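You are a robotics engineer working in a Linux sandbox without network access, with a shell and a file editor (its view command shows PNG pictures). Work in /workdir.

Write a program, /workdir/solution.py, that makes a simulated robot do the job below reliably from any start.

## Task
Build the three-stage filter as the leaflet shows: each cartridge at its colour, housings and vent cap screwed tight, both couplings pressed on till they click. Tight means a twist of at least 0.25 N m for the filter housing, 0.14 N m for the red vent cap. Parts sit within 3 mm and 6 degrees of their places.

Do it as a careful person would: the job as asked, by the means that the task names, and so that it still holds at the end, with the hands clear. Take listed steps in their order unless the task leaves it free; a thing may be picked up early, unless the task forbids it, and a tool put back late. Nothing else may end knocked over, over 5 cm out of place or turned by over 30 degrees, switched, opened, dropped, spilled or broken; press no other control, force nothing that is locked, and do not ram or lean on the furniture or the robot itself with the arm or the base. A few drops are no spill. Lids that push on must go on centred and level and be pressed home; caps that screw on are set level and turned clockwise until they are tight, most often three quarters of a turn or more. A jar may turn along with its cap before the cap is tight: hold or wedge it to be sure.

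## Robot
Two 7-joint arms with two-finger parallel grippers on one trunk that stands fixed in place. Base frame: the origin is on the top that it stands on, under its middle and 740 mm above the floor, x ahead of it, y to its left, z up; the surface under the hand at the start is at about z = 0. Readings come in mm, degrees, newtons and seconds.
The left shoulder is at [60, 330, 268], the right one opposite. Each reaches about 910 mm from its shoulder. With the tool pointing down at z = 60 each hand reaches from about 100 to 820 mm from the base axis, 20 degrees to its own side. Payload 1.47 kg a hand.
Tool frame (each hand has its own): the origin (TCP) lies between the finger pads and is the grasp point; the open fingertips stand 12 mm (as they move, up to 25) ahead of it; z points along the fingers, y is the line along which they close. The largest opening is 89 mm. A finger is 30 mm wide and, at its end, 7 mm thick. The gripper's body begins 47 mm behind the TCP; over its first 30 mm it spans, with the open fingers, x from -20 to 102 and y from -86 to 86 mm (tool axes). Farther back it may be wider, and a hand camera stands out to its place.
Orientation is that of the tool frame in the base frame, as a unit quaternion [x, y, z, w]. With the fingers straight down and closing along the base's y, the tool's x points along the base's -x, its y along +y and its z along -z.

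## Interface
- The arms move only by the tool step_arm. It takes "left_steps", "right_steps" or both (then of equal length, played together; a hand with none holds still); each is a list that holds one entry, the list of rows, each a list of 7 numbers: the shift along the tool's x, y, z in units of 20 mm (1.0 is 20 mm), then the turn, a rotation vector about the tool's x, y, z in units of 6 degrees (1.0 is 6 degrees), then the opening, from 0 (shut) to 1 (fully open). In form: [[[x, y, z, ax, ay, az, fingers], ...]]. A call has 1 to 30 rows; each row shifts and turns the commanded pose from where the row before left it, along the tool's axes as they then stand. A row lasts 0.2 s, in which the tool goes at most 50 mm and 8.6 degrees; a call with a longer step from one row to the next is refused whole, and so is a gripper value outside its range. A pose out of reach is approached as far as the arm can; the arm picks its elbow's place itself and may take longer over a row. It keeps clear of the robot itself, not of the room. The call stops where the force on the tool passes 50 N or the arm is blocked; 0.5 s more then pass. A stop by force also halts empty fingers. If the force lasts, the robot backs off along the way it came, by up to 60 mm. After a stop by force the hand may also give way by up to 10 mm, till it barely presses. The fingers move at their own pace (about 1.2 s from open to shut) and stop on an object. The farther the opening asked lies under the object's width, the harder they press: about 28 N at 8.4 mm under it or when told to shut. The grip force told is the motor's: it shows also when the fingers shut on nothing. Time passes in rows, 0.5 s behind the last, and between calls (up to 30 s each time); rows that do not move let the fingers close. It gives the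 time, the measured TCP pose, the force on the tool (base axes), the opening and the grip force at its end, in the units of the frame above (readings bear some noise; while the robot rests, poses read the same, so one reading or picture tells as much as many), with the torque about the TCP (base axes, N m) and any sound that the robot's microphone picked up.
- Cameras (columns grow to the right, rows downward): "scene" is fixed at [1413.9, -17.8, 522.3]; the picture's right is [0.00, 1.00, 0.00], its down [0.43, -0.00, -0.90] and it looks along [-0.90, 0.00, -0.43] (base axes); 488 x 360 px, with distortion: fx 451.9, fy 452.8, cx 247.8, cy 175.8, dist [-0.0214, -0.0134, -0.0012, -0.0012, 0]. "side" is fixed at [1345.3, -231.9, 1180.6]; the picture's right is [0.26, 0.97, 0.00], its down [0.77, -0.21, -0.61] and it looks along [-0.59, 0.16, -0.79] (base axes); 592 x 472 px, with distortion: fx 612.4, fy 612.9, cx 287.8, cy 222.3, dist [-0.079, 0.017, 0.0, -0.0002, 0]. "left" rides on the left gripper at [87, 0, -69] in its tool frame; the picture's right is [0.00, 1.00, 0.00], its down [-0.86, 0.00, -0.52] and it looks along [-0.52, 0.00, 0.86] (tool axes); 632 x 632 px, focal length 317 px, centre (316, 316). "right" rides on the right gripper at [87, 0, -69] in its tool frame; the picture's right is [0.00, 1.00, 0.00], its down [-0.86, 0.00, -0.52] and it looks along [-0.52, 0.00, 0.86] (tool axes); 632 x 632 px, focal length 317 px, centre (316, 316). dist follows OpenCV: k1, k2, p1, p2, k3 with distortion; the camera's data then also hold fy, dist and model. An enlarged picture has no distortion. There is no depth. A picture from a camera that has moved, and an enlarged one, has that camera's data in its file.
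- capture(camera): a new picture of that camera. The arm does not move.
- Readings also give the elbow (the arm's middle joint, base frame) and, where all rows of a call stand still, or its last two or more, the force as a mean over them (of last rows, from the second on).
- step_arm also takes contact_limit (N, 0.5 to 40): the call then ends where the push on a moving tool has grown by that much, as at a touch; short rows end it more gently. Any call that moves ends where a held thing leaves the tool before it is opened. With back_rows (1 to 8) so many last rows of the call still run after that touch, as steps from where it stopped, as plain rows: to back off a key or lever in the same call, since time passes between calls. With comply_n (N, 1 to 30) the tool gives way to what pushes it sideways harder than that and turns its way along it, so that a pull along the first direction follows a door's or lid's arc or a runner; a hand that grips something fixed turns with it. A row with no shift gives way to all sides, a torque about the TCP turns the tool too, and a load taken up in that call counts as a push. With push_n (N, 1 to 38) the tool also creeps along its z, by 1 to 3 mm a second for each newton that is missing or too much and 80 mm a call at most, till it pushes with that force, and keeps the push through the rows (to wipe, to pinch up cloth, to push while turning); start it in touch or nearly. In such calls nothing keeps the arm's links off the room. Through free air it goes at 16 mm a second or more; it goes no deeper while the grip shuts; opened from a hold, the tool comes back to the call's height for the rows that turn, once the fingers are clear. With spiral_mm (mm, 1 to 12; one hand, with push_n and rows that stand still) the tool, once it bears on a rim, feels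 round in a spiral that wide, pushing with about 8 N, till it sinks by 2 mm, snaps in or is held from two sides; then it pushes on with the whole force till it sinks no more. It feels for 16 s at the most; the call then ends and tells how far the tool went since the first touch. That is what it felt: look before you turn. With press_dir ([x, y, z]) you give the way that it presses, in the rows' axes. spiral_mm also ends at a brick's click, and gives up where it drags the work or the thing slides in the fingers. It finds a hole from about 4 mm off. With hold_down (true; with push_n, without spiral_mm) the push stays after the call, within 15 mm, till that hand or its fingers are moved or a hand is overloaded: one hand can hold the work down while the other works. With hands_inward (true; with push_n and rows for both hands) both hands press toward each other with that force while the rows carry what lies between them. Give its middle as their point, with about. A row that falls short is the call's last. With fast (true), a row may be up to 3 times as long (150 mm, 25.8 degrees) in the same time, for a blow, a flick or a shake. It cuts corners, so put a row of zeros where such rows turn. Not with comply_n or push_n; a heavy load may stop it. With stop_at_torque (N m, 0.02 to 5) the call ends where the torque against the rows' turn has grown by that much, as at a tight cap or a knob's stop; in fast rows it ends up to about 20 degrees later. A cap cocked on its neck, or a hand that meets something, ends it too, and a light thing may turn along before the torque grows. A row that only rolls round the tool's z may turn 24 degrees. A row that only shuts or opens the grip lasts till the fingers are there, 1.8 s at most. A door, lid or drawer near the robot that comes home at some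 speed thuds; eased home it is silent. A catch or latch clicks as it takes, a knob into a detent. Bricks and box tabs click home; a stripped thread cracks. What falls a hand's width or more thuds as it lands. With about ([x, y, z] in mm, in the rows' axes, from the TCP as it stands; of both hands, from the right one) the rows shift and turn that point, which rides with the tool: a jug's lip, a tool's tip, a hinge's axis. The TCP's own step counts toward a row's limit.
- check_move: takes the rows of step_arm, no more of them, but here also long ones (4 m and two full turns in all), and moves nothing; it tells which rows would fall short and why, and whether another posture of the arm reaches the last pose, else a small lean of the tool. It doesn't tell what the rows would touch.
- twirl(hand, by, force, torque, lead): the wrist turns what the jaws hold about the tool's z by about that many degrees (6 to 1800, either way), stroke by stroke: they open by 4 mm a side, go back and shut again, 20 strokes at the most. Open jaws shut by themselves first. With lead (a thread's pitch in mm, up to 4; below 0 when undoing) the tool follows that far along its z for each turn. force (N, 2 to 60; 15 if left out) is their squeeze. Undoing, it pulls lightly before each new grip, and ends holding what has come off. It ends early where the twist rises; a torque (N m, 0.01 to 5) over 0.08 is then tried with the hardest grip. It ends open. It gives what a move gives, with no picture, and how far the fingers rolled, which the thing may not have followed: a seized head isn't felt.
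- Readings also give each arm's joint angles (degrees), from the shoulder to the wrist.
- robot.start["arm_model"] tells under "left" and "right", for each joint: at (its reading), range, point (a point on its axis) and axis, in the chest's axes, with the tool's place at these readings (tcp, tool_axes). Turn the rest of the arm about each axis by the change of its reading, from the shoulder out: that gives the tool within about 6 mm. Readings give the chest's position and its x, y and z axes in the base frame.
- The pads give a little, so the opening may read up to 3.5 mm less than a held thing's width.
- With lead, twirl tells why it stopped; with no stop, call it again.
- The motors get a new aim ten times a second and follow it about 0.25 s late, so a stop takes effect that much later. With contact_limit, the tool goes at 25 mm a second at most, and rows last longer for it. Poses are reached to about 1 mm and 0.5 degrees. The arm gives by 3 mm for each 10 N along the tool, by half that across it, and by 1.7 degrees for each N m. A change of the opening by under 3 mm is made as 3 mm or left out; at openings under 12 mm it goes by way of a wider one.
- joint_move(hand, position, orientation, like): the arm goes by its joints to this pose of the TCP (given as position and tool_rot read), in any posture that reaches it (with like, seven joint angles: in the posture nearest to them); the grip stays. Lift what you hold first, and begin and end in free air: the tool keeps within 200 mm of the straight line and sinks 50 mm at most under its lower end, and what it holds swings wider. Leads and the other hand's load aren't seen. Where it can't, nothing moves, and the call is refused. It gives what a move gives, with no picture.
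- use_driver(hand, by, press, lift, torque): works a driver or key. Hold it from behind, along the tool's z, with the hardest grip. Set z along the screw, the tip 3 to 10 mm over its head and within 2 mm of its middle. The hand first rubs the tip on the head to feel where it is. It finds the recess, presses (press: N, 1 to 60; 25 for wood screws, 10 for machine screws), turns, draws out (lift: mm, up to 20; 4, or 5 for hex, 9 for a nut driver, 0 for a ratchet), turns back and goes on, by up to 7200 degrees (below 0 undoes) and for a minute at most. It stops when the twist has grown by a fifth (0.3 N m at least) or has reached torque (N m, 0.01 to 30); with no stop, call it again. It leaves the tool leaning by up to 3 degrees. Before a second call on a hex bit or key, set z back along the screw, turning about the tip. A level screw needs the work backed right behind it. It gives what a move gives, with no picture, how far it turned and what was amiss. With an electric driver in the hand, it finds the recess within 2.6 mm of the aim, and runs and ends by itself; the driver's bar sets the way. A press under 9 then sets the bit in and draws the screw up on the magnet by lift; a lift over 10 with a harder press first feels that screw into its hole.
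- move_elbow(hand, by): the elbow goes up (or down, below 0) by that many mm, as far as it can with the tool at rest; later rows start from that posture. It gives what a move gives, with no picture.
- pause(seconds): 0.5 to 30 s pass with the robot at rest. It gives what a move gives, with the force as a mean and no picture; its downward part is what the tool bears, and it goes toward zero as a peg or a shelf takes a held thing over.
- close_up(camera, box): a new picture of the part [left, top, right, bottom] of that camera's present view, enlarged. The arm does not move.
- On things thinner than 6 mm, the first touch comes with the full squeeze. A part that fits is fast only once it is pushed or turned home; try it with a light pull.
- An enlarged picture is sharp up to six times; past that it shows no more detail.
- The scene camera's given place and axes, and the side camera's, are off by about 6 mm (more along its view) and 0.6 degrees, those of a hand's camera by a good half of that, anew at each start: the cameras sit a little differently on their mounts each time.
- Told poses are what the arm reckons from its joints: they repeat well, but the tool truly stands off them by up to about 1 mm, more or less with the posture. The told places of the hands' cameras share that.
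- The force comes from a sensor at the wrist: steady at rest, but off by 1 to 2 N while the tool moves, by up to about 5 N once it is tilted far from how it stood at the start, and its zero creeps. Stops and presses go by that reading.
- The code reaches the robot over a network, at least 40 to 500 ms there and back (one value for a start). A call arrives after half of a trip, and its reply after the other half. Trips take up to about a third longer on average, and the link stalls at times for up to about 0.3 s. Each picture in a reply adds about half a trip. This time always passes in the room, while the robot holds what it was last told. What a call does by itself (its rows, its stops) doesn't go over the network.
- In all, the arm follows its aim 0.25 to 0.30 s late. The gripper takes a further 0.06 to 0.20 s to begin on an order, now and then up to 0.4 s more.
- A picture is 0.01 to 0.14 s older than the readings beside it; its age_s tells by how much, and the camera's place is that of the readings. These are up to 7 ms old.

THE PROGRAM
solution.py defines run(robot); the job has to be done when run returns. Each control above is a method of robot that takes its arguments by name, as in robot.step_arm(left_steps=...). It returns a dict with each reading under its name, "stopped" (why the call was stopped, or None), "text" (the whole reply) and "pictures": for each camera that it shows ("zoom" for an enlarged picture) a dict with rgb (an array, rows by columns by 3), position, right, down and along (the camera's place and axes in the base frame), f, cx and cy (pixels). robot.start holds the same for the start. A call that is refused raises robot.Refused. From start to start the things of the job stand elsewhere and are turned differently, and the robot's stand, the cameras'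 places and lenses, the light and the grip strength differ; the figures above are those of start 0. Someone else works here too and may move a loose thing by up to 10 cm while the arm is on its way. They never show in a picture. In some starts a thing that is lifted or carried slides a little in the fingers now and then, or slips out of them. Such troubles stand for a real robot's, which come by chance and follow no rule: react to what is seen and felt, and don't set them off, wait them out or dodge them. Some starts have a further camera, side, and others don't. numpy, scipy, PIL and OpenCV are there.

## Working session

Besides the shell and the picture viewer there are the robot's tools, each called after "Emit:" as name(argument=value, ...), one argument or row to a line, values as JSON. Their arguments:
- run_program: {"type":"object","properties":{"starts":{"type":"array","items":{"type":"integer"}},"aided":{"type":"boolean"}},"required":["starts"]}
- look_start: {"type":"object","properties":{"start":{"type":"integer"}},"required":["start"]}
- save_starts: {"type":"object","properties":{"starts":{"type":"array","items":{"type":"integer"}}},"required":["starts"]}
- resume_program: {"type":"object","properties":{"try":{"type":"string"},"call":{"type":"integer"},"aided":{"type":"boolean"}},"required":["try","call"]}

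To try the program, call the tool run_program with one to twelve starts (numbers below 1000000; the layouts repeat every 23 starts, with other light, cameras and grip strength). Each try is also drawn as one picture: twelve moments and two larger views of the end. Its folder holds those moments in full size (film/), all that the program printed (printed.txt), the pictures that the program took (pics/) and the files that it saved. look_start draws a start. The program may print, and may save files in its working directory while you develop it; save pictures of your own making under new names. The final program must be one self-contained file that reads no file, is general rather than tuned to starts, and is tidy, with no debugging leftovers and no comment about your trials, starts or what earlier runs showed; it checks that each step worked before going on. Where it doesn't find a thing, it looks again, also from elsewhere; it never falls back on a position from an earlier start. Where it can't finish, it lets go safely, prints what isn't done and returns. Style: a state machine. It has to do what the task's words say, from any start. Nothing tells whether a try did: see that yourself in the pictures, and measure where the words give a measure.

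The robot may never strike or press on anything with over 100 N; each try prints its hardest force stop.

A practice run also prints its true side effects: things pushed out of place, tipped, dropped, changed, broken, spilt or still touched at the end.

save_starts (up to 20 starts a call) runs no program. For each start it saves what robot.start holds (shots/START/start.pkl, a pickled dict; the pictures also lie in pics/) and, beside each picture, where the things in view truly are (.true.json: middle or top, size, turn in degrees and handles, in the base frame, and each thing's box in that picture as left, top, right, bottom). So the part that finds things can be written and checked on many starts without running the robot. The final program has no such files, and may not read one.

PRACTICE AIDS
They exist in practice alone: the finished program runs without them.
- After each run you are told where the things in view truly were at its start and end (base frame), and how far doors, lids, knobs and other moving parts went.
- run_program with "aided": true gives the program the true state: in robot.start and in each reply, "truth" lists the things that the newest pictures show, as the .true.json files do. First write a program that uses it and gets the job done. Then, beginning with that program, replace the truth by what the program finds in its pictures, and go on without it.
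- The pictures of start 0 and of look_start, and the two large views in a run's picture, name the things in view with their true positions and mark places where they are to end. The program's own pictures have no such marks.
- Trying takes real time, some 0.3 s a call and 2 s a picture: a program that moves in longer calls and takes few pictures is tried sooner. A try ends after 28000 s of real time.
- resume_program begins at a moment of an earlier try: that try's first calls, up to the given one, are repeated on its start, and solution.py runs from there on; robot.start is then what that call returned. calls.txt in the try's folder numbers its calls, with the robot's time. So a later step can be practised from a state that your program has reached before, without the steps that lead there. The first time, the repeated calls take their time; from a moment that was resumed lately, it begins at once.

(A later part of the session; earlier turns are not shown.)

```bash
cd /workdir; ls runs | tail -12; grep -v joint_move runs/079_start164/log.txt | tail -120
```

```text
073_start118
074_start111
075_start111
076_start111
077_start111
078_start111
079_start134
079_start141
079_start149
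079_start153
079_start158
079_start164
    #542 step_arm right [ 324.  -265.2  129.1] F [-2.9 -0.3 -0.7] o 55.3  
set_on_seat call 542 t=1093 cpu=98 wall=915 housing
  049_set_on_seat housing sc=0.66>0.66 at [499.5  -9.8 231.8] tilt 0.0 moved [0. 0. 0.] 0.0 err [-0.5  1.2 -0.2] ttilt 0
    #548 step_arm right [501.2 -15.7 247.6] F [-3.  -0.2 -0.4] o 55.3  
    #549 step_arm right [501.9 -16.2 231.6] F [-2.8 -0.4 -0.3] o 55.3  
    #550 step_arm right [501.6 -15.6 196.2] F [-3.  -0.4 -0.5] o 55.3  
    #551 step_arm right [501.2 -16.  159.7] F [-2.8 -0.1 -0.4] o 55.3  
    #552 step_arm right [501.7 -15.2 130.9] F [-2.7  0.2  0.7] o 55.3 stopped in row 26 (right hand): the force on the tool changed by as much as was asked; the commanded pose now lies on the row's line, as far along as the tool got 
    #553 step_arm right [501.7 -15.2 130.9] F [-1.5  1.9  2.4] o 55.3  
    #554 step_arm right [501.7 -15.2 130.9] F [-4.9 -0.8  7. ] o 55.3  
    #555 step_arm right [501.7 -15.2 130.9] F [-2.6  0.4  1.3] o 55.3  
    #556 step_arm right [501.6 -15.4 130.4] F [-2.9 -0.4  0.6] o 65.2  
    #557 step_arm right [501.8 -15.3 257.4] F [-2.9 -0.1  0.3] o 65.2  
screw_tight call 557 t=1128 cpu=99 wall=943 housing
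    #559 step_arm right [500.1 -10.5 231.4] F [-0.5 -0.7  1. ] o 71.2  
    #561 step_arm right [500.8 -11.  231.4] F [-0.8 -0.7  1. ] o 71.2  
    #562 step_arm right [500.8 -11.2 169.5] F [-0.8 -0.7  0.9] o 71.2  
    #563 step_arm right [501.  -11.3 161.2] F [-0.4 -0.8  1. ] o 71.2  
    #564 twirl right [499.9 -10.1 158.9] F [-0.6 -0.5  1. ] o 70.5  ['fingers rolled: 360.0', 'strokes: 3'] j7 93.7 
    #565 twirl right [499.9  -9.7 157.3] F [-0.6 -0.5  1. ] o 70.5  ['fingers rolled: 360.0', 'strokes: 3'] j7 95.4 
    #566 twirl right [500.4 -10.3 154.5] F [-0.8 -0.4  1. ] o 70.5  ['fingers rolled: 360.0', 'strokes: 3'] j7 96.2 
    #567 twirl right [500.4 -10.6 154.2] F [-0.8 -0.4  1.3] o 70.5 the twist at the wrist rose to the torque asked for ['fingers rolled: 1.0', 'strokes: 2'] j7 98.9 
    #568 step_arm right [500.4 -10.6 154.2] F [-1.  -0.3  1. ] o 70.5  
    #569 step_arm right [500.4 -11.  249.1] F [-0.8 -0.4  0.9] o 70.5  
check call 569 t=1229 cpu=99 wall=1009 housing
    #571 step_arm right [513.9 -25.  223.2] F [-2.1 -0.2  0.6] o 88.3  
  050_check housing ok=True sc=0.55 at [499.1 -10.   97.2] tilt 0.9 moved [-0.9  0.4  1.2] 0.9 err [-0.9 -0.   1.2] ttilt 0
choose call 573 t=1233 cpu=99 wall=1013 
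roll_closer call 573 t=1233 cpu=107 wall=1020 housing
    #580 step_arm left [909.4 198.6 130.3] F [ 0.1 -0.6 -0.5] o 45.6  
    #582 step_arm left [908.3 198.9 130.5] F [ 0.1 -0.6 -0.6] o 45.6  
    #583 step_arm left [908.3 199.   94.2] F [ 0.2 -0.7 -0.5] o 45.6  
    #584 step_arm left [908.6 198.7  86.6] F [-0.1 -0.7 -0.5] o 45.6  
    #585 step_arm left [908.7 199.2  78.7] F [-0.2 -0.8  0.4] o 45.6 stopped in row 15 (left hand): the force on the tool changed by as much as was asked; the commanded pose now lies on the row's line, as far along as the tool got 
    #586 step_arm left [894.8 201.8  78. ] F [ 0.2 -0.9  3.7] o 46.0  
    #587 step_arm left [894.2 201.3 124.2] F [ 0.  -0.6 -0.6] o 45.6  
choose call 587 t=1267 cpu=110 wall=1040 
inspect call 587 t=1267 cpu=110 wall=1040 housing
  051_inspect housing ok=True sc=0.65 at [906.7 117.9  28.5] tilt 90.0 moved [-0.1  0.   0. ] 0.1 err [-0.3 -0.1 -0.5] ttilt 90
  uneven 0.130 at 72 deg
choose call 602 t=1289 cpu=112 wall=1054 
roll_closer call 602 t=1289 cpu=120 wall=1063 housing
SETBACK no arm can reach the housing
recover call 602 t=1289 cpu=121 wall=1065 housing
    #603 step_arm right [785.6  80.9 118.3] F [-2.2 -0.1  1. ] o 88.3  
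    #604 step_arm right [785.   81.  213.9] F [-2.4 -0.3  0.9] o 88.3  
choose call 604 t=1305 cpu=121 wall=1071 
inspect call 604 t=1305 cpu=121 wall=1071 housing
  052_inspect housing ok=True sc=0.66 at [906.7 118.2  28.5] tilt 90.0 moved [0. 0. 0.] 0.1 err [-0.3  0.2 -0.5] ttilt 90
  uneven 0.147 at 72 deg
choose call 615 t=1318 cpu=123 wall=1081 
roll_closer call 615 t=1318 cpu=131 wall=1091 housing
SETBACK no arm can reach the housing
recover call 615 t=1318 cpu=133 wall=1092 housing
    #616 step_arm right [785.   80.7 118.1] F [-2.3 -0.3  1. ] o 88.3  
    #617 step_arm right [785.2  81.1 213.4] F [-2.3 -0.4  0.9] o 88.3  
choose call 617 t=1333 cpu=133 wall=1099 
inspect call 617 t=1333 cpu=133 wall=1099 housing
  053_inspect housing ok=True sc=0.65 at [906.9 118.1  28.5] tilt 90.0 moved [-0.  0.  0.] 0.0 err [-0.1  0.1 -0.5] ttilt 90
  uneven 0.134 at 72 deg
choose call 628 t=1347 cpu=135 wall=1109 
roll_closer call 628 t=1347 cpu=143 wall=1118 housing
SETBACK no arm can reach the housing
recover call 628 t=1347 cpu=145 wall=1120 housing
    #629 step_arm right [785.1  81.3 118.1] F [-2.6 -0.4  0.9] o 88.3  
    #630 step_arm right [785.1  80.2 213.5] F [-2.7 -0.4  0.8] o 88.3  
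choose call 630 t=1363 cpu=145 wall=1126 
inspect call 630 t=1363 cpu=145 wall=1126 housing
  054_inspect housing ok=True sc=0.66 at [906.8 118.2  28.5] tilt 90.0 moved [-0.1  0.   0. ] 0.0 err [-0.2  0.2 -0.5] ttilt 90
  uneven 0.134 at 72 deg
choose call 640 t=1375 cpu=147 wall=1136 
roll_closer call 640 t=1375 cpu=155 wall=1145 housing
SETBACK no arm can reach the housing
recover call 640 t=1375 cpu=156 wall=1147 housing
    #641 step_arm right [785.4  81.5 118.6] F [-2.5 -0.4  0.9] o 88.3  
    #642 step_arm right [785.1  81.2 213.4] F [-2.7 -0.3  0.7] o 88.3  
choose call 642 t=1391 cpu=156 wall=1153 
inspect call 642 t=1391 cpu=156 wall=1153 housing
  055_inspect housing ok=True sc=0.65 at [906.9 118.1  28.5] tilt 90.0 moved [ 0.1 -0.1  0. ] 0.1 err [-0.1  0.1 -0.5] ttilt 90
  uneven 0.136 at 72 deg
choose call 653 t=1404 cpu=158 wall=1164 
roll_closer call 653 t=1404 cpu=167 wall=1173 housing
SETBACK no arm can reach the housing
recover call 653 t=1404 cpu=168 wall=1175 housing
    #654 step_arm right [785.6  81.  118.3] F [-2.7 -0.6  1. ] o 88.3  
    #655 step_arm right [785.4  80.9 213.8] F [-2.4 -0.1  0.9] o 88.3  
choose call 655 t=1420 cpu=168 wall=1182 
inspect call 655 t=1420 cpu=168 wall=1182 housing
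  056_inspect housing ok=True sc=0.65 at [906.7 118.1  28.5] tilt 90.0 moved [-0.1  0.1  0. ] 0.1 err [-0.3  0.1 -0.5] ttilt 90
  uneven 0.140 at 72 deg
choose call 665 t=1434 cpu=170 wall=1191 
roll_closer call 665 t=1434 cpu=178 wall=1200 housing
SETBACK no arm can reach the housing
recover call 665 t=1434 cpu=180 wall=1202 housing
    #666 step_arm right [784.8  81.2 117.4] F [-2.6 -0.3  1.1] o 88.3  
    #667 step_arm right [785.2  80.5 212.9] F [-2.8 -0.3  0.9] o 88.3  
choose call 667 t=1449 cpu=180 wall=1209 
inspect call 667 t=1449 cpu=180 wall=1209 housing
  057_inspect housing ok=True sc=0.65 at [906.9 118.1  28.5] tilt 90.0 moved [-0.  0.  0.] 0.0 err [-0.1  0.1 -0.5] ttilt 90
  uneven 0.133 at 72 deg
choose call 678 t=1463 cpu=182 wall=1219 
roll_closer call 678 t=1463 cpu=190 wall=1228 housing
SETBACK no arm can reach the housing
recover call 678 t=1463 cpu=191 wall=1229 housing
    #679 step_arm right [785.1  81.2 117.8] F [-2.6 -0.5  1.2] o 88.3  
    #680 step_arm right [784.9  81.1 213.3] F [-2.6 -0.3  0.8] o 88.3  
choose call 680 t=1478 cpu=191 wall=1236 
inspect call 680 t=1478 cpu=191 wall=1236 housing
  058_inspect housing ok=True sc=0.65 at [906.8 118.2  28.5] tilt 90.0 moved [-0.  0.  0.] 0.0 err [-0.2  0.2 -0.5] ttilt 90
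  uneven 0.149 at 72 deg
choose call 691 t=1493 cpu=193 wall=1248 
roll_closer call 691 t=1493 cpu=201 wall=1256 housing
SETBACK no arm can reach the housing
recover call 691 t=1493 cpu=202 wall=1257 housing
    #692 step_arm right [785.9  80.9 118.7] F [-2.6 -0.3  1.2] o 88.3  
    #693 step_arm right [785.9  80.9 213.3] F [-2.6 -0.4  1. ] o 88.3  
choose call 693 t=1508 cpu=202 wall=1264 
withdraw call 693 t=1508 cpu=202 wall=1264 housing
finish call 696 t=1515 cpu=202 wall=1267 housing
END 696
```

```bash
cd /workdir; cat src/h_job.py
```

```text
# ---------------------------------------------------------------- the job

SURVEY = [((300, 190, 590), (90, 170, 0)), ((470, 230, 590), (450, 200, 0)),
          ((640, 230, 540), (800, 180, 0)), ((420, 500, 560), (430, 430, 0))]
UNKNOWN = box(WORLD, [230, -900, 0], [1200, 900, 290])
CLUTTER = box(WORLD, [-300, -900, 0], [1200, 900, 62])
MOST_SETBACKS = 8


class Job:
    """The state machine. Each state is a method that returns the next one."""

    def __init__(self, robot):
        readings = dict(robot.start)
        self.arms = [Arm(robot, side, readings) for side in ("left", "right")]
        self.scene = Scene()
        self.planner = Planner(self.scene, self.arms)
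        self.views, self.is_calibrated, self.board_leeway, self.setbacks = [], False, BOARD_SHIFT, 0
        self.part = self.seat = self.transfer = self.stop = self.in_hand = None

    def run(self):
        state = self.raise_arms
        while state:
            try:
                state = state()
            except Setback as setback:
                print(f"{state.__name__}: {setback}")
                needs_other_reach = isinstance(setback, Refusal) and self.setbacks < MOST_SETBACKS
                self.setbacks += 0.25 if needs_other_reach else 1
                if not needs_other_reach:
                    state = self.recover if self.setbacks < MOST_SETBACKS + 4 else self.finish
                elif state == self.fetch:
                    state = self.choose

    # ---- shared moves

    def obstacles(self):
        """What a travelling arm keeps away from: the things, and the layer in which they may have been moved."""
        layer = CLUTTER if self.scene.leaflet.pose else UNKNOWN
        return self.scene.solids(self.part if self.in_hand else None), [layer]

    def travel(self, arm, posture):
        other = self.planner.other(arm)
        arm.travel(posture, *self.obstacles(), other.linkage.solids(other.joints))

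    def fold(self, arm):
        """Draws an arm in, with its hand high and about straight ahead."""
        self.travel(arm, min(self.planner.folded(arm), key=lambda joints: abs(joints[0]), default=arm.joints))

    def start(self, reach, what):
        """Takes an arm to the first pose of a reach, with the other arm out of its way."""
        if not reach:
            raise Setback(f"no arm can {what}")
        self.arm = arm = reach.arm
        other = self.planner.other(arm)
        work = np.array(list(itertools.accumulate(
            reach.poses[1:], lambda joints, pose: arm.linkage.follow(joints, pose)[0], initial=reach.posture)))
        parking = self.planner.parking(other, np.linspace(arm.joints, reach.posture, 6), work)
        try:
            if parking is not None:
                if other.gaps(parking[None], hand_balls(FULL_OPENING), arm.linkage.solids(arm.joints))[0] < 10:
                    self.fold(arm)
                self.travel(other, parking)
            if arm.gaps(work, hand_balls(reach.opening), other.linkage.solids(other.joints)).min() < 0:
                raise Refusal(f"the {other.side} arm is in the way")
            self.travel(arm, reach.posture)
            if not self.in_hand and abs(arm.opening - reach.opening) > 2:
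                arm.jaws(reach.opening)
            if reach.poses[1:]:
                arm.try_out(reach.poses[1:])
        except Refusal:
            arm.refused.append(reach.poses[0])
            raise
        return arm

    def find_again(self, views, errors, guesses=()):
        """Corrects the part's pose; if it isn't there any more, it counts as missing."""
        if not self.scene.measure(self.part, views, errors, (8, 4, 2, 1.2), guesses):
            self.part.put(None)
            raise Setback(f"the {self.part.kind.name} is gone")

    def come_down(self, pose, gap=8.0):
        """Lowers the hand to a pose, feeling for what shouldn't be there."""
        arm = self.arm
        arm.go(Pose(pose.at + UP * (arm.aim.at[2] - pose.at[2]), pose.axes), 10.0)
        arm.settle(pose.shifted(UP * gap), 5.0, contact_limit=6)
        arm.go(pose, 2.0, contact_limit=6)

    def take(self, low, high):
        """Shuts the fingers on the part and lifts it."""
        arm, part = self.arm, self.part
        arm.jaws(0)
        if not low < arm.opening < high:
            raise Setback(f"the fingers didn't get the {part.kind.name}")
        self.in_hand, part.seat, part.is_inspected = arm.pose.inverse().then(part.pose), None, False
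        balls = part.kind.balls()
        arm.load = np.c_[self.in_hand.place(balls[:, :3]), balls[:, 3]]
        arm.rise(HOVER, 8.0)

    def measure_in_hand(self):
        """Corrects the held part's pose if it has slid or turned between the fingers."""
        arm, part = self.arm, self.part
        view = arm.look(arm.pose.place(self.in_hand.at), part.kind.height + 2 * part.kind.radius + 40)
        part.put(arm.pose.then(self.in_hand))
        to_base = np.kron(np.eye(2), arm.pose.axes.T)
        if part.kind is RING:
            self.scene.measure(part, [view], np.diag([2, 1.5, 2, 6, 6, 0.1]) @ to_base, (8, 4, 2, 1.2))
        else:
            along = [np.r_[5 * part.pose.axes[:, 2], 0, 0, 0]]
            in_plane = (np.diag([3, 0, 3, 0, 5, 0]) @ to_base)[::2]
            self.scene.measure_slide(part, view, [along, in_plane[:2], in_plane])
        self.in_hand = arm.pose.inverse().then(part.pose)

    def carrying_to(self, goal, in_hand):
        """The tool's pose, near its present one, that puts the axis of a pose in the hand on a goal's."""
        now = self.arm.pose.then(in_hand)
        swing = turn_onto(now.axes[:, 2], goal.axes[:, 2])
        return self.arm.pose.turned(swing, now.at).shifted(goal.at - now.at)

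    def let_go(self, opening, height):
        arm = self.arm
        self.part.put(arm.pose.then(self.in_hand))
        arm.jaws(opening)
        self.in_hand, arm.load = None, np.zeros((0, 4))
        arm.rise(height)

    # ---- states that get to know the scene

    def raise_arms(self):
        for arm in self.arms:
            arm.rise(max(330 - arm.pose.at[2], 0))
            out = level(arm.pose.at - arm.linkage.shoulder)
            arm.go(Pose(level(arm.linkage.shoulder) + unit(out) * min(length(out), 450) + UP * 420, arm.pose.axes))
        return self.survey

    def survey(self):
        self.views, solids = [], sum(self.obstacles(), [])
        for arm in self.arms:
            mirror = np.array([1, np.sign(arm.linkage.shoulder[1]), 1])
            for eye, target in SURVEY:
                options = [(0.0, [viewing(eye * mirror, target * mirror, -90)])]
                reach = self.planner.either_arm(options, hand_balls(FULL_OPENING), solids, FULL_OPENING, [arm])
                if reach:
                    self.views.append(self.start(reach, "survey the table").look())
        scene = self.scene
        if not self.is_calibrated:
            scene.find(scene.manifold, self.views)
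            if not scene.manifold.pose:
                raise Setback("the manifold isn't to be seen")
            self.fit_manifold(MANIFOLD.figures, self.views, [10, 6, 4])
        scene.find_loose_things(self.views)
        if not scene.leaflet.pose:
            raise Setback("the leaflet isn't to be seen")
        return self.look_further if self.is_calibrated else self.calibrate

    def fit_manifold(self, figures, views, reaches):
        """Corrects the manifold's pose and the arms' biases, so that the views agree."""
        manifold = self.scene.manifold
        self.scene.screen(views, manifold)
        manifold.put(adjust(figures, manifold.pose, views, freedom(shift=10, spin=2), reaches,
                            [arm.bias for arm in self.arms]))

    def calibrate(self):
        """Looks at both nipples with both hands, to learn what each camera is off by."""
        scene, manifold, rough = self.scene, self.scene.manifold, self.scene.manifold.pose
        close = {arm: [] for arm in self.arms}
        for arm, spot in itertools.product(self.arms, NIPPLES.values()):
            target, views = rough.place([*spot, 45]), []
            for distance in (230, 170):
                reach = self.planner.viewpoint(target, distance, manifold, views, [arm])
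                if reach:
                    views.append(self.start(reach, "look at the manifold").look(target, 160))
            close[arm] += views
        surveyed, self.views = self.views, sum(close.values(), self.views)
        for shift in [0 * UP, *20 * heading(np.arange(0, 360, 90))]:
            manifold.put(rough.shifted(shift))
            for arm in self.arms:
                arm.bias[:] = 0
            self.fit_manifold(MANIFOLD.figures, sum(close.values(), []), [24, 18, 12, 8, 5])
            self.fit_manifold(FITTINGS, self.views, [5, 3, 2, 1.2, 0.8])
            at, axes = manifold.pose
            if all(evidence(FITTINGS, at[None], axes[None], views, 0.8, 8) > 0.38 for views in close.values() if views):
                break
        else:
            raise Setback("the views of the manifold don't agree")
        self.is_calibrated = True
        scene.find_loose_things(surveyed)
        scene.find_missing(self.views)
        return self.look_further

    def look_further(self):
        """Looks over the table from other places as long as a thing is missing."""
        known = np.array([thing.pose.at for thing in self.scene.things if thing.pose])
        low, high = known.min(0), known.max(0)
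        for target in grid(np.linspace(low[0], high[0], 4), np.linspace(low[1], high[1], 3), [20.0]):
            if not self.scene.missing():
                break
            reach = self.planner.viewpoint(target, 380)
            if reach:
                self.views.append(self.start(reach, "look further").look())
                self.scene.find_missing(self.views[-2:])
        if self.scene.missing():
            raise Setback("not found: " + ", ".join(thing.kind.name for thing in self.scene.missing()))
        self.views = []
        return self.choose

    def inspect(self):
        """Finds out from close by how the part rests."""
        part, scene, views = self.part, self.scene, []
        target = part.pose.at
        for _ in range(2):
            reach = self.planner.viewpoint(target, 240, part, views)
            views.append(self.start(reach, f"look at the {part.kind.name}").look(target, 300))
        if part.kind is RING:
            scene.measure(scene.board, views, freedom(shift=6, spin=2), (12, 8, 4, 2))
        scene.find(part, views, box(Pose(level(target), np.eye(3)), [-130, -130, 0], [130, 130, 0]))
        if not part.pose:
            raise Setback(f"the {part.kind.name} is gone")
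        self.find_again(views, freedom(shift=3, spin=5))
        if part.kind is HOUSING or part.kind in CARTRIDGES.values():
            self.tell_ends_apart(views)
        part.is_inspected = True
        return self.choose

    def tell_ends_apart(self, views):
        """Turns round the pose of a part whose outline is alike at both ends, unless its upper end is the plain one."""
        part, kind = self.part, self.part.kind
        if is_lying(part.pose):
            reach = self.planner.viewpoint(part.pose.at, 230, part, slant=42, axis=part.pose.axes[:, 2])
            views = views + [self.start(reach, f"look at the {kind.name}'s end").look(part.pose.at, 200)]
            self.scene.screen(views, part)
        side = np.sign(part.pose.local(views[-1].camera().at)[2])
        end = part.pose.backed(-side * kind.height / 2)
        if (unevenness(views[-1], end, 0.7 * kind.radius) > 0.08) == (side > 0):
            part.put(Pose(part.pose.at, part.pose.axes * [1, -1, -1]))
        self.find_again(views, freedom(shift=2, spin=3))

    # ---- states that build

    def open_seats(self):
        """The seats of the first step that isn't done."""
        done = [part.seat for part in self.scene.parts if part.is_home]
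        steps = ([seat for seat in step if seat not in done] for step in ASSEMBLY)
        return next(filter(None, steps), [])

    def choose(self):
        seats, scene = self.open_seats(), self.scene
        if not seats or self.setbacks > MOST_SETBACKS:
            return self.withdraw
        if scene.missing() or not self.is_calibrated:
            return self.survey
        for self.part in scene.parts:
            if self.part.seat and not self.part.is_home:
                return self.fasten
        pairs = [(part, seat) for seat in seats for part in scene.parts if part.kind is seat.kind and not part.seat]
        if seats[0].kind is RING:
            if self.board_leeway > 8 and any(self.planner.span(ring.pose.at) < 150 for ring in scene.rings_on_pegs()):
                return self.pull_board
            self.part, self.seat = min(pairs, key=lambda pair: scene.is_flat_on_peg(pair[0]))
            if scene.is_flat_on_peg(self.part):
                return self.tip_ring
            return self.fetch_ring if self.part.is_inspected else self.inspect
        for self.part, _ in pairs:
            if not self.part.is_inspected:
                return self.inspect
        plan = self.planner.past_leaflet(self.planner.next_transfer, pairs)
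        if not plan:
            return self.roll_closer
        self.part, self.seat, self.transfer = plan
        return self.fetch

    def roll_closer(self):
        part = self.part
        part.is_inspected = False
        reach = is_lying(part.pose) and self.planner.past_leaflet(self.planner.rolling, part)
        arm = self.start(reach, f"reach the {part.kind.name}")
        touch, end = reach.poses[-2:]
        self.come_down(touch.shifted(6 * UP))
        if arm.glide(touch.shifted(-5 * UP), 0.7, contact_limit=1.5):
            stroke = end.at - touch.at
            down = np.cross(stroke, np.cross(stroke, UP))
            arm.glide(arm.aim.shifted(stroke), 2.0, push_n=4, press_dir=(unit(down) @ touch.axes).tolist())
            part.put(part.pose.shifted(level(stroke) / 2))
            arm.aim = arm.pose
        # A brisk lift leaves the part no time to slip out from under the finger.
        arm.rise(50, 30.0)
        self.setbacks += 0.4
        return self.choose

    def fetch(self):
        part, hold, pick = self.part, self.transfer.hold, self.transfer.pick
        arm = self.start(pick, f"take the {part.kind.name}")
        planned = Pose(part.pose.at, pick.poses[-1].axes @ hold.tool.axes.T)
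        part.put(planned)
        view = arm.look(planned.at, part.kind.height + 100)
        if not self.scene.measure(part, [view], freedom(shift=3, spin=5)) and self.setbacks < 2:
            raise Setback(f"the {part.kind.name} isn't where it was")
        self.come_down(part.pose.then(planned.inverse().then(pick.poses[-1])))
        self.take(hold.width - 5, hold.width + 3)
        self.stop = self.transfer.stop
        return self.set_aside if self.stop else self.set_on_seat

    def hold_now(self):
        return Hold(self.in_hand.inverse(), self.arm.opening, 0)

    def set_aside(self):
        part, stop = self.part, self.stop
        reach = self.planner.place(self.arm, part, spins(stop), self.hold_now(), HOVER)
        arm = self.start(reach, f"put the {part.kind.name} down")
        self.measure_in_hand()
        tool = self.carrying_to(stop, self.in_hand)
        arm.go(tool.shifted(UP * 20), 8.0, contact_limit=5)
        arm.glide(tool.shifted(-5 * UP), 0.7, contact_limit=1.5)
        self.let_go(reach.opening + 4, HOVER)
        part.put(stop)
        return self.choose

    def set_on_seat(self):
        part, seat = self.part, self.seat
        reach = self.planner.mounting(self.arm, part, seat, self.hold_now())
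        arm = self.start(reach, f"mount the {part.kind.name}")
        self.measure_in_hand()
        resting = self.carrying_to(self.scene.seat_pose(seat, seat.rests), self.in_hand)
        height = seat.meets - seat.rests
        arm.go(resting.shifted(UP * (height + 30)), 8.0)
        arm.settle(resting.shifted(UP * (height + 14)), 4.0, contact_limit=4)
        zero, arm.has_clicked = arm.force, False
        for _ in range(3):
            arm.glide(Pose(level(arm.aim.at) + UP * (resting.at[2] - 5), resting.axes), 1.2, contact_limit=3)
            if arm.pose.at[2] > resting.at[2] + min(height / 3, 3):
                arm.feel_in(8)
            if arm.pose.at[2] < resting.at[2] + 10:
                break
            arm.rise(3, 3.0)
        else:
            raise Setback(f"the {part.kind.name} doesn't go onto its seat")
        arm.press(12 if part.kind in COUPLINGS.values() else 3, zero)
        arm.ease_off(zero)
        self.let_go(reach.opening, height + 40)
        part.seat = seat
        return self.check if arm.has_clicked else self.fasten

    def pull_board(self):
        """Makes room for the hand between the rings and an arm's pedestal."""
        self.part = board = self.scene.board
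        rings, planned = self.scene.rings_on_pegs(), board.pose
        reach = self.planner.pulling(board, rings, self.board_leeway)
        arm = self.start(reach, "pull the board")
        self.find_again([arm.look()], freedom(shift=3, spin=1))
        grip, end = (board.pose.then(planned.inverse().then(pose)) for pose in reach.poses[-2:])
        self.come_down(grip)
        arm.jaws(0)
        arm.rise(1.5)
        arm.glide(end.shifted(1.5 * UP), 2.0, contact_limit=6)
        shift = level(arm.pose.at - grip.at)
        self.board_leeway -= max(length(shift), 6)
        for thing in (board, *rings):
            thing.put(thing.pose.shifted(shift))
        arm.jaws(reach.opening)
        arm.rise(HOVER)
        return self.choose

    def tip_ring(self):
        ring = self.part
        reach = self.planner.tip(ring)
        arm = self.start(reach, "tip a ring up")
        planned = ring.pose.at
        self.find_again([arm.look(planned, 140)], freedom(shift=4))
        pinch, rolled, leaning = (pose.shifted(ring.pose.at - planned) for pose in reach.poses[-4:-1])
        self.come_down(pinch, 12.0)
        arm.jaws(2 * RING.radius - 2.7)
        arm.go(rolled, 2.0)
        arm.go(leaning, 2.0)
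        arm.jaws(64)
        arm.rise(HOVER, 8.0)
        toward = unit(level(leaning.at - rolled.at))
        ring.put(Pose(ring.pose.at + 11 * toward, turn(np.cross(UP, toward), RING_LEAN)))
        return self.fetch_ring

    def fetch_ring(self):
        ring = self.part
        reach = self.planner.pick_ring(ring)
        arm = self.start(reach, "take the ring")
        planned = reach.poses[-1]
        out = unit(level(planned.at - ring.pose.at))
        peg = min(self.scene.peg_poses(), key=lambda pose: length(pose.at - ring.pose.at))
        self.find_again([arm.look(ring.pose.at, 140)], freedom(shift=4, lift=0.7, lean=6), [peg])
        if self.scene.is_flat_on_peg(ring):
            raise Setback("the ring doesn't lean on its peg")
        wall = ring_wall(ring.pose, out)
        tool = Pose(level(wall) + UP * planned.at[2], planned.axes)
        self.come_down(tool, 14.0)
        for _ in range(2):
            arm.glide(Pose(wall + UP * (fingertip(12) - 7.5), tool.axes), 0.25, contact_limit=0.8)
            if arm.pose.at[2] < tool.at[2] - 2:
                break
        self.take(4, 16)
        return self.set_ring

    def set_ring(self):
        ring, seat, arm = self.part, self.seat, self.arm
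        self.measure_in_hand()
        reach = self.planner.mounting_ring(arm, ring, seat, leaning_out(self.in_hand.inverse()))
        self.start(reach, "mount the ring")
        self.measure_in_hand()
        goal = self.scene.seat_pose(seat, BOSS_TOP + 2.5)
        tool = self.carrying_to(goal, leaning_out(self.in_hand.inverse()).inverse())
        outward = unit(level(tool.at - goal.at))
        arm.go(tool.shifted(UP * 40), 8.0)
        arm.settle(tool.shifted(UP * 26), 4.0)
        for offset in (0.3, 1.1, 1.9):
            arm.go(Pose(level(tool.at) + offset * outward + UP * (arm.aim.at[2] + 2), tool.axes))
            arm.glide(tool.shifted(offset * outward - 4 * UP), 0.8, contact_limit=1.5)
            if arm.pose.at[2] < tool.at[2] + 5:
                break
        self.let_go(reach.opening, HOVER)
        ring.seat = seat
        return self.check

    def fasten(self):
        kind = self.part.kind
        if kind is RING:
            return self.press_ring
        if kind in (CAP, HOUSING):
            return self.screw_tight
        return self.press_coupling if kind in COUPLINGS.values() else self.check

    def press_ring(self):
        ring, seat = self.part, self.part.seat
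        yaws = bearing(ring.pose.axes[:, 2]) + np.array([0, 180, 30, 210, -30, 150])
        reach = self.planner.over_seat(ring, seat.ends + 2, 50, 50, yaws=yaws)
        arm = self.start(reach, "press the ring down")
        tool = reach.poses[-1]
        self.come_down(tool.shifted(UP * 18))
        arm.glide(tool.shifted(-0.5 * UP), 1.0, contact_limit=12)
        arm.rise(HOVER)
        return self.check

    def screw_tight(self):
        part, seat = self.part, self.part.seat
        width = 2 * part.kind.radius
        depth, squeeze, torque, lead = (13, 15, 0.2, 1) if part.kind is CAP else (22, 20, 0.4, 3)
        tips = seat.rests + part.kind.height / 2 - depth
        reach = self.planner.over_seat(part, tips, width, width + 14, [-25, -50, -75, -25, 25, 50, 75])
        arm = self.start(reach, f"screw the {part.kind.name} on")
        self.come_down(reach.poses[-8])
        for _ in range(6):
            reply = arm.call("twirl", hand=arm.side, by=360, force=squeeze, torque=torque, lead=lead)
            if reply["stopped"]:
                break
        arm.aim = arm.pose
        arm.jaws(width + 14)
        arm.rise(HOVER)
        if "rose to the torque" not in (reply["stopped"] or ""):
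            raise Setback(f"the {part.kind.name} didn't get tight")
        return self.check

    def press_coupling(self):
        """Starts the coupling upright, held by its sleeve; then, held crosswise by its collar, presses it home."""
        part, seat = self.part, self.part.seat
        reach = self.planner.over_seat(part, seat.ends - 17, 25, 38, [30, 60, 90])
        arm = self.start(reach, f"press the {part.kind.name} on")
        proud = np.clip(part.pose.at[2] - seat.ends, 3, seat.rests - seat.ends)
        by_sleeve = reach.poses[-4].shifted(UP * proud)
        self.come_down(by_sleeve)
        arm.has_clicked = False
        sunk = self.push(12)
        if not arm.has_clicked:
            by_collar = reach.poses[-1].shifted(UP * (proud - sunk + 18.5))
            arm.go(Pose(by_collar.at, by_sleeve.axes), 5.0)
            arm.settle(by_collar, 10.0)
            self.push(38)
        if arm.has_clicked:
            part.put(self.scene.seat_pose(seat, seat.ends))
            part.is_home, self.setbacks = True, 0
        arm.rise(HOVER)
        return self.choose if part.is_home else self.check

    def push(self, force):
        """Grips, pushes down until there is a click or that force, eases off and lets go. Returns the way made."""
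        arm = self.arm
        zero, opening = arm.force, arm.asked
        arm.jaws(0)
        if arm.is_empty:
            raise Setback(f"the fingers didn't get the {self.part.kind.name}")
        sunk = arm.press(force, zero)
        arm.ease_off(zero)
        arm.jaws(opening)
        return sunk

    def check(self):
        """Looks whether the part is home on its seat; in doubt, from a second side as well."""
        part, seat, views = self.part, self.part.seat, []
        home, resting = (self.scene.seat_pose(seat, height) for height in (seat.ends, seat.rests))
        errors = freedom(shift=1.5, lift=5, lean=10) if part.kind is RING else freedom(shift=0.3, lift=8, lean=0.5)
        while len(views) < 2 and not part.is_home:
            part.put(home)
            reach = self.planner.viewpoint(home.at, 200, part, views, slant=30 if part.kind is RING else 45)
            views.append(self.start(reach, f"look at the {part.kind.name}").look(home.at, part.kind.height + 100))
            is_there = self.scene.measure(part, views, errors, (6, 3, 2, 1.2), [resting])
            miss = part.pose.at - home.at
            part.is_home = is_there and max(miss[2], length(miss[:2])) < 2.2 and angle(part.pose.axes[:, 2], UP) < 5.5
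        if not is_there:
            part.seat = None
            part.put(None)
            raise Setback(f"the {part.kind.name} isn't on its seat")
        self.setbacks = 0 if part.is_home else self.setbacks + 1
        if part.is_home:
            part.put(home)
        return self.choose

    # ---- states that go on after a setback, or end the job

    def recover(self):
        """Gets the hand off whatever it met. A part that has slipped out is looked for anew."""
        arm, part = self.arm, self.part
        arm.aim, is_lost = arm.pose, self.in_hand and arm.is_empty
        if self.in_hand:
            part.put(arm.pose.then(self.in_hand))
        if part in self.scene.parts and not part.seat:
            part.is_inspected = False
            self.scene.stray_kinds.add(part.kind)
        if is_lost:
            self.in_hand, arm.load = None, np.zeros((0, 4))
            if length(level(part.pose.at - self.scene.seat_pose(self.seat, 0).at)) < 15:
                part.seat = self.seat
            else:
                part.put(None)
        if not self.in_hand and arm.asked < arm.opening + 2:
            arm.jaws(arm.opening + 10)
        arm.glide(arm.aim.shifted(UP * np.clip(240 - arm.pose.at[2], 20, HOVER)), 5.0, contact_limit=15)
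        if not self.in_hand:
            return self.check if part and part.seat and not part.is_home else self.choose
        if self.setbacks > MOST_SETBACKS + 1:
            return self.let_down
        return self.set_ring if part.kind is RING else self.put_back

    def put_back(self):
        for spot in self.planner.free_spots(self.part):
            for self.stop in self.planner.stops(self.arm, self.part, spot, self.hold_now()):
                return self.set_aside
        return self.let_down

    def let_down(self):
        """Sets down what the hand holds on whatever lies under it."""
        arm = self.arm
        arm.glide(arm.pose.shifted(-arm.pose.at[2] * UP), 1.5, contact_limit=2)
        self.let_go(arm.opening + 10, HOVER)
        return self.choose

    def withdraw(self):
        """Takes the hands clear of the work."""
        for arm in self.arms:
            self.fold(arm)
        return self.finish

    def finish(self):
        done = [part.seat for part in self.scene.parts if part.is_home]
        for seat in itertools.chain(*ASSEMBLY):
            if seat not in done:
                print(f"not done: the {seat.kind.name} at {seat.spot} on the manifold")
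        return None


def run(robot):
    Job(robot).run()
```

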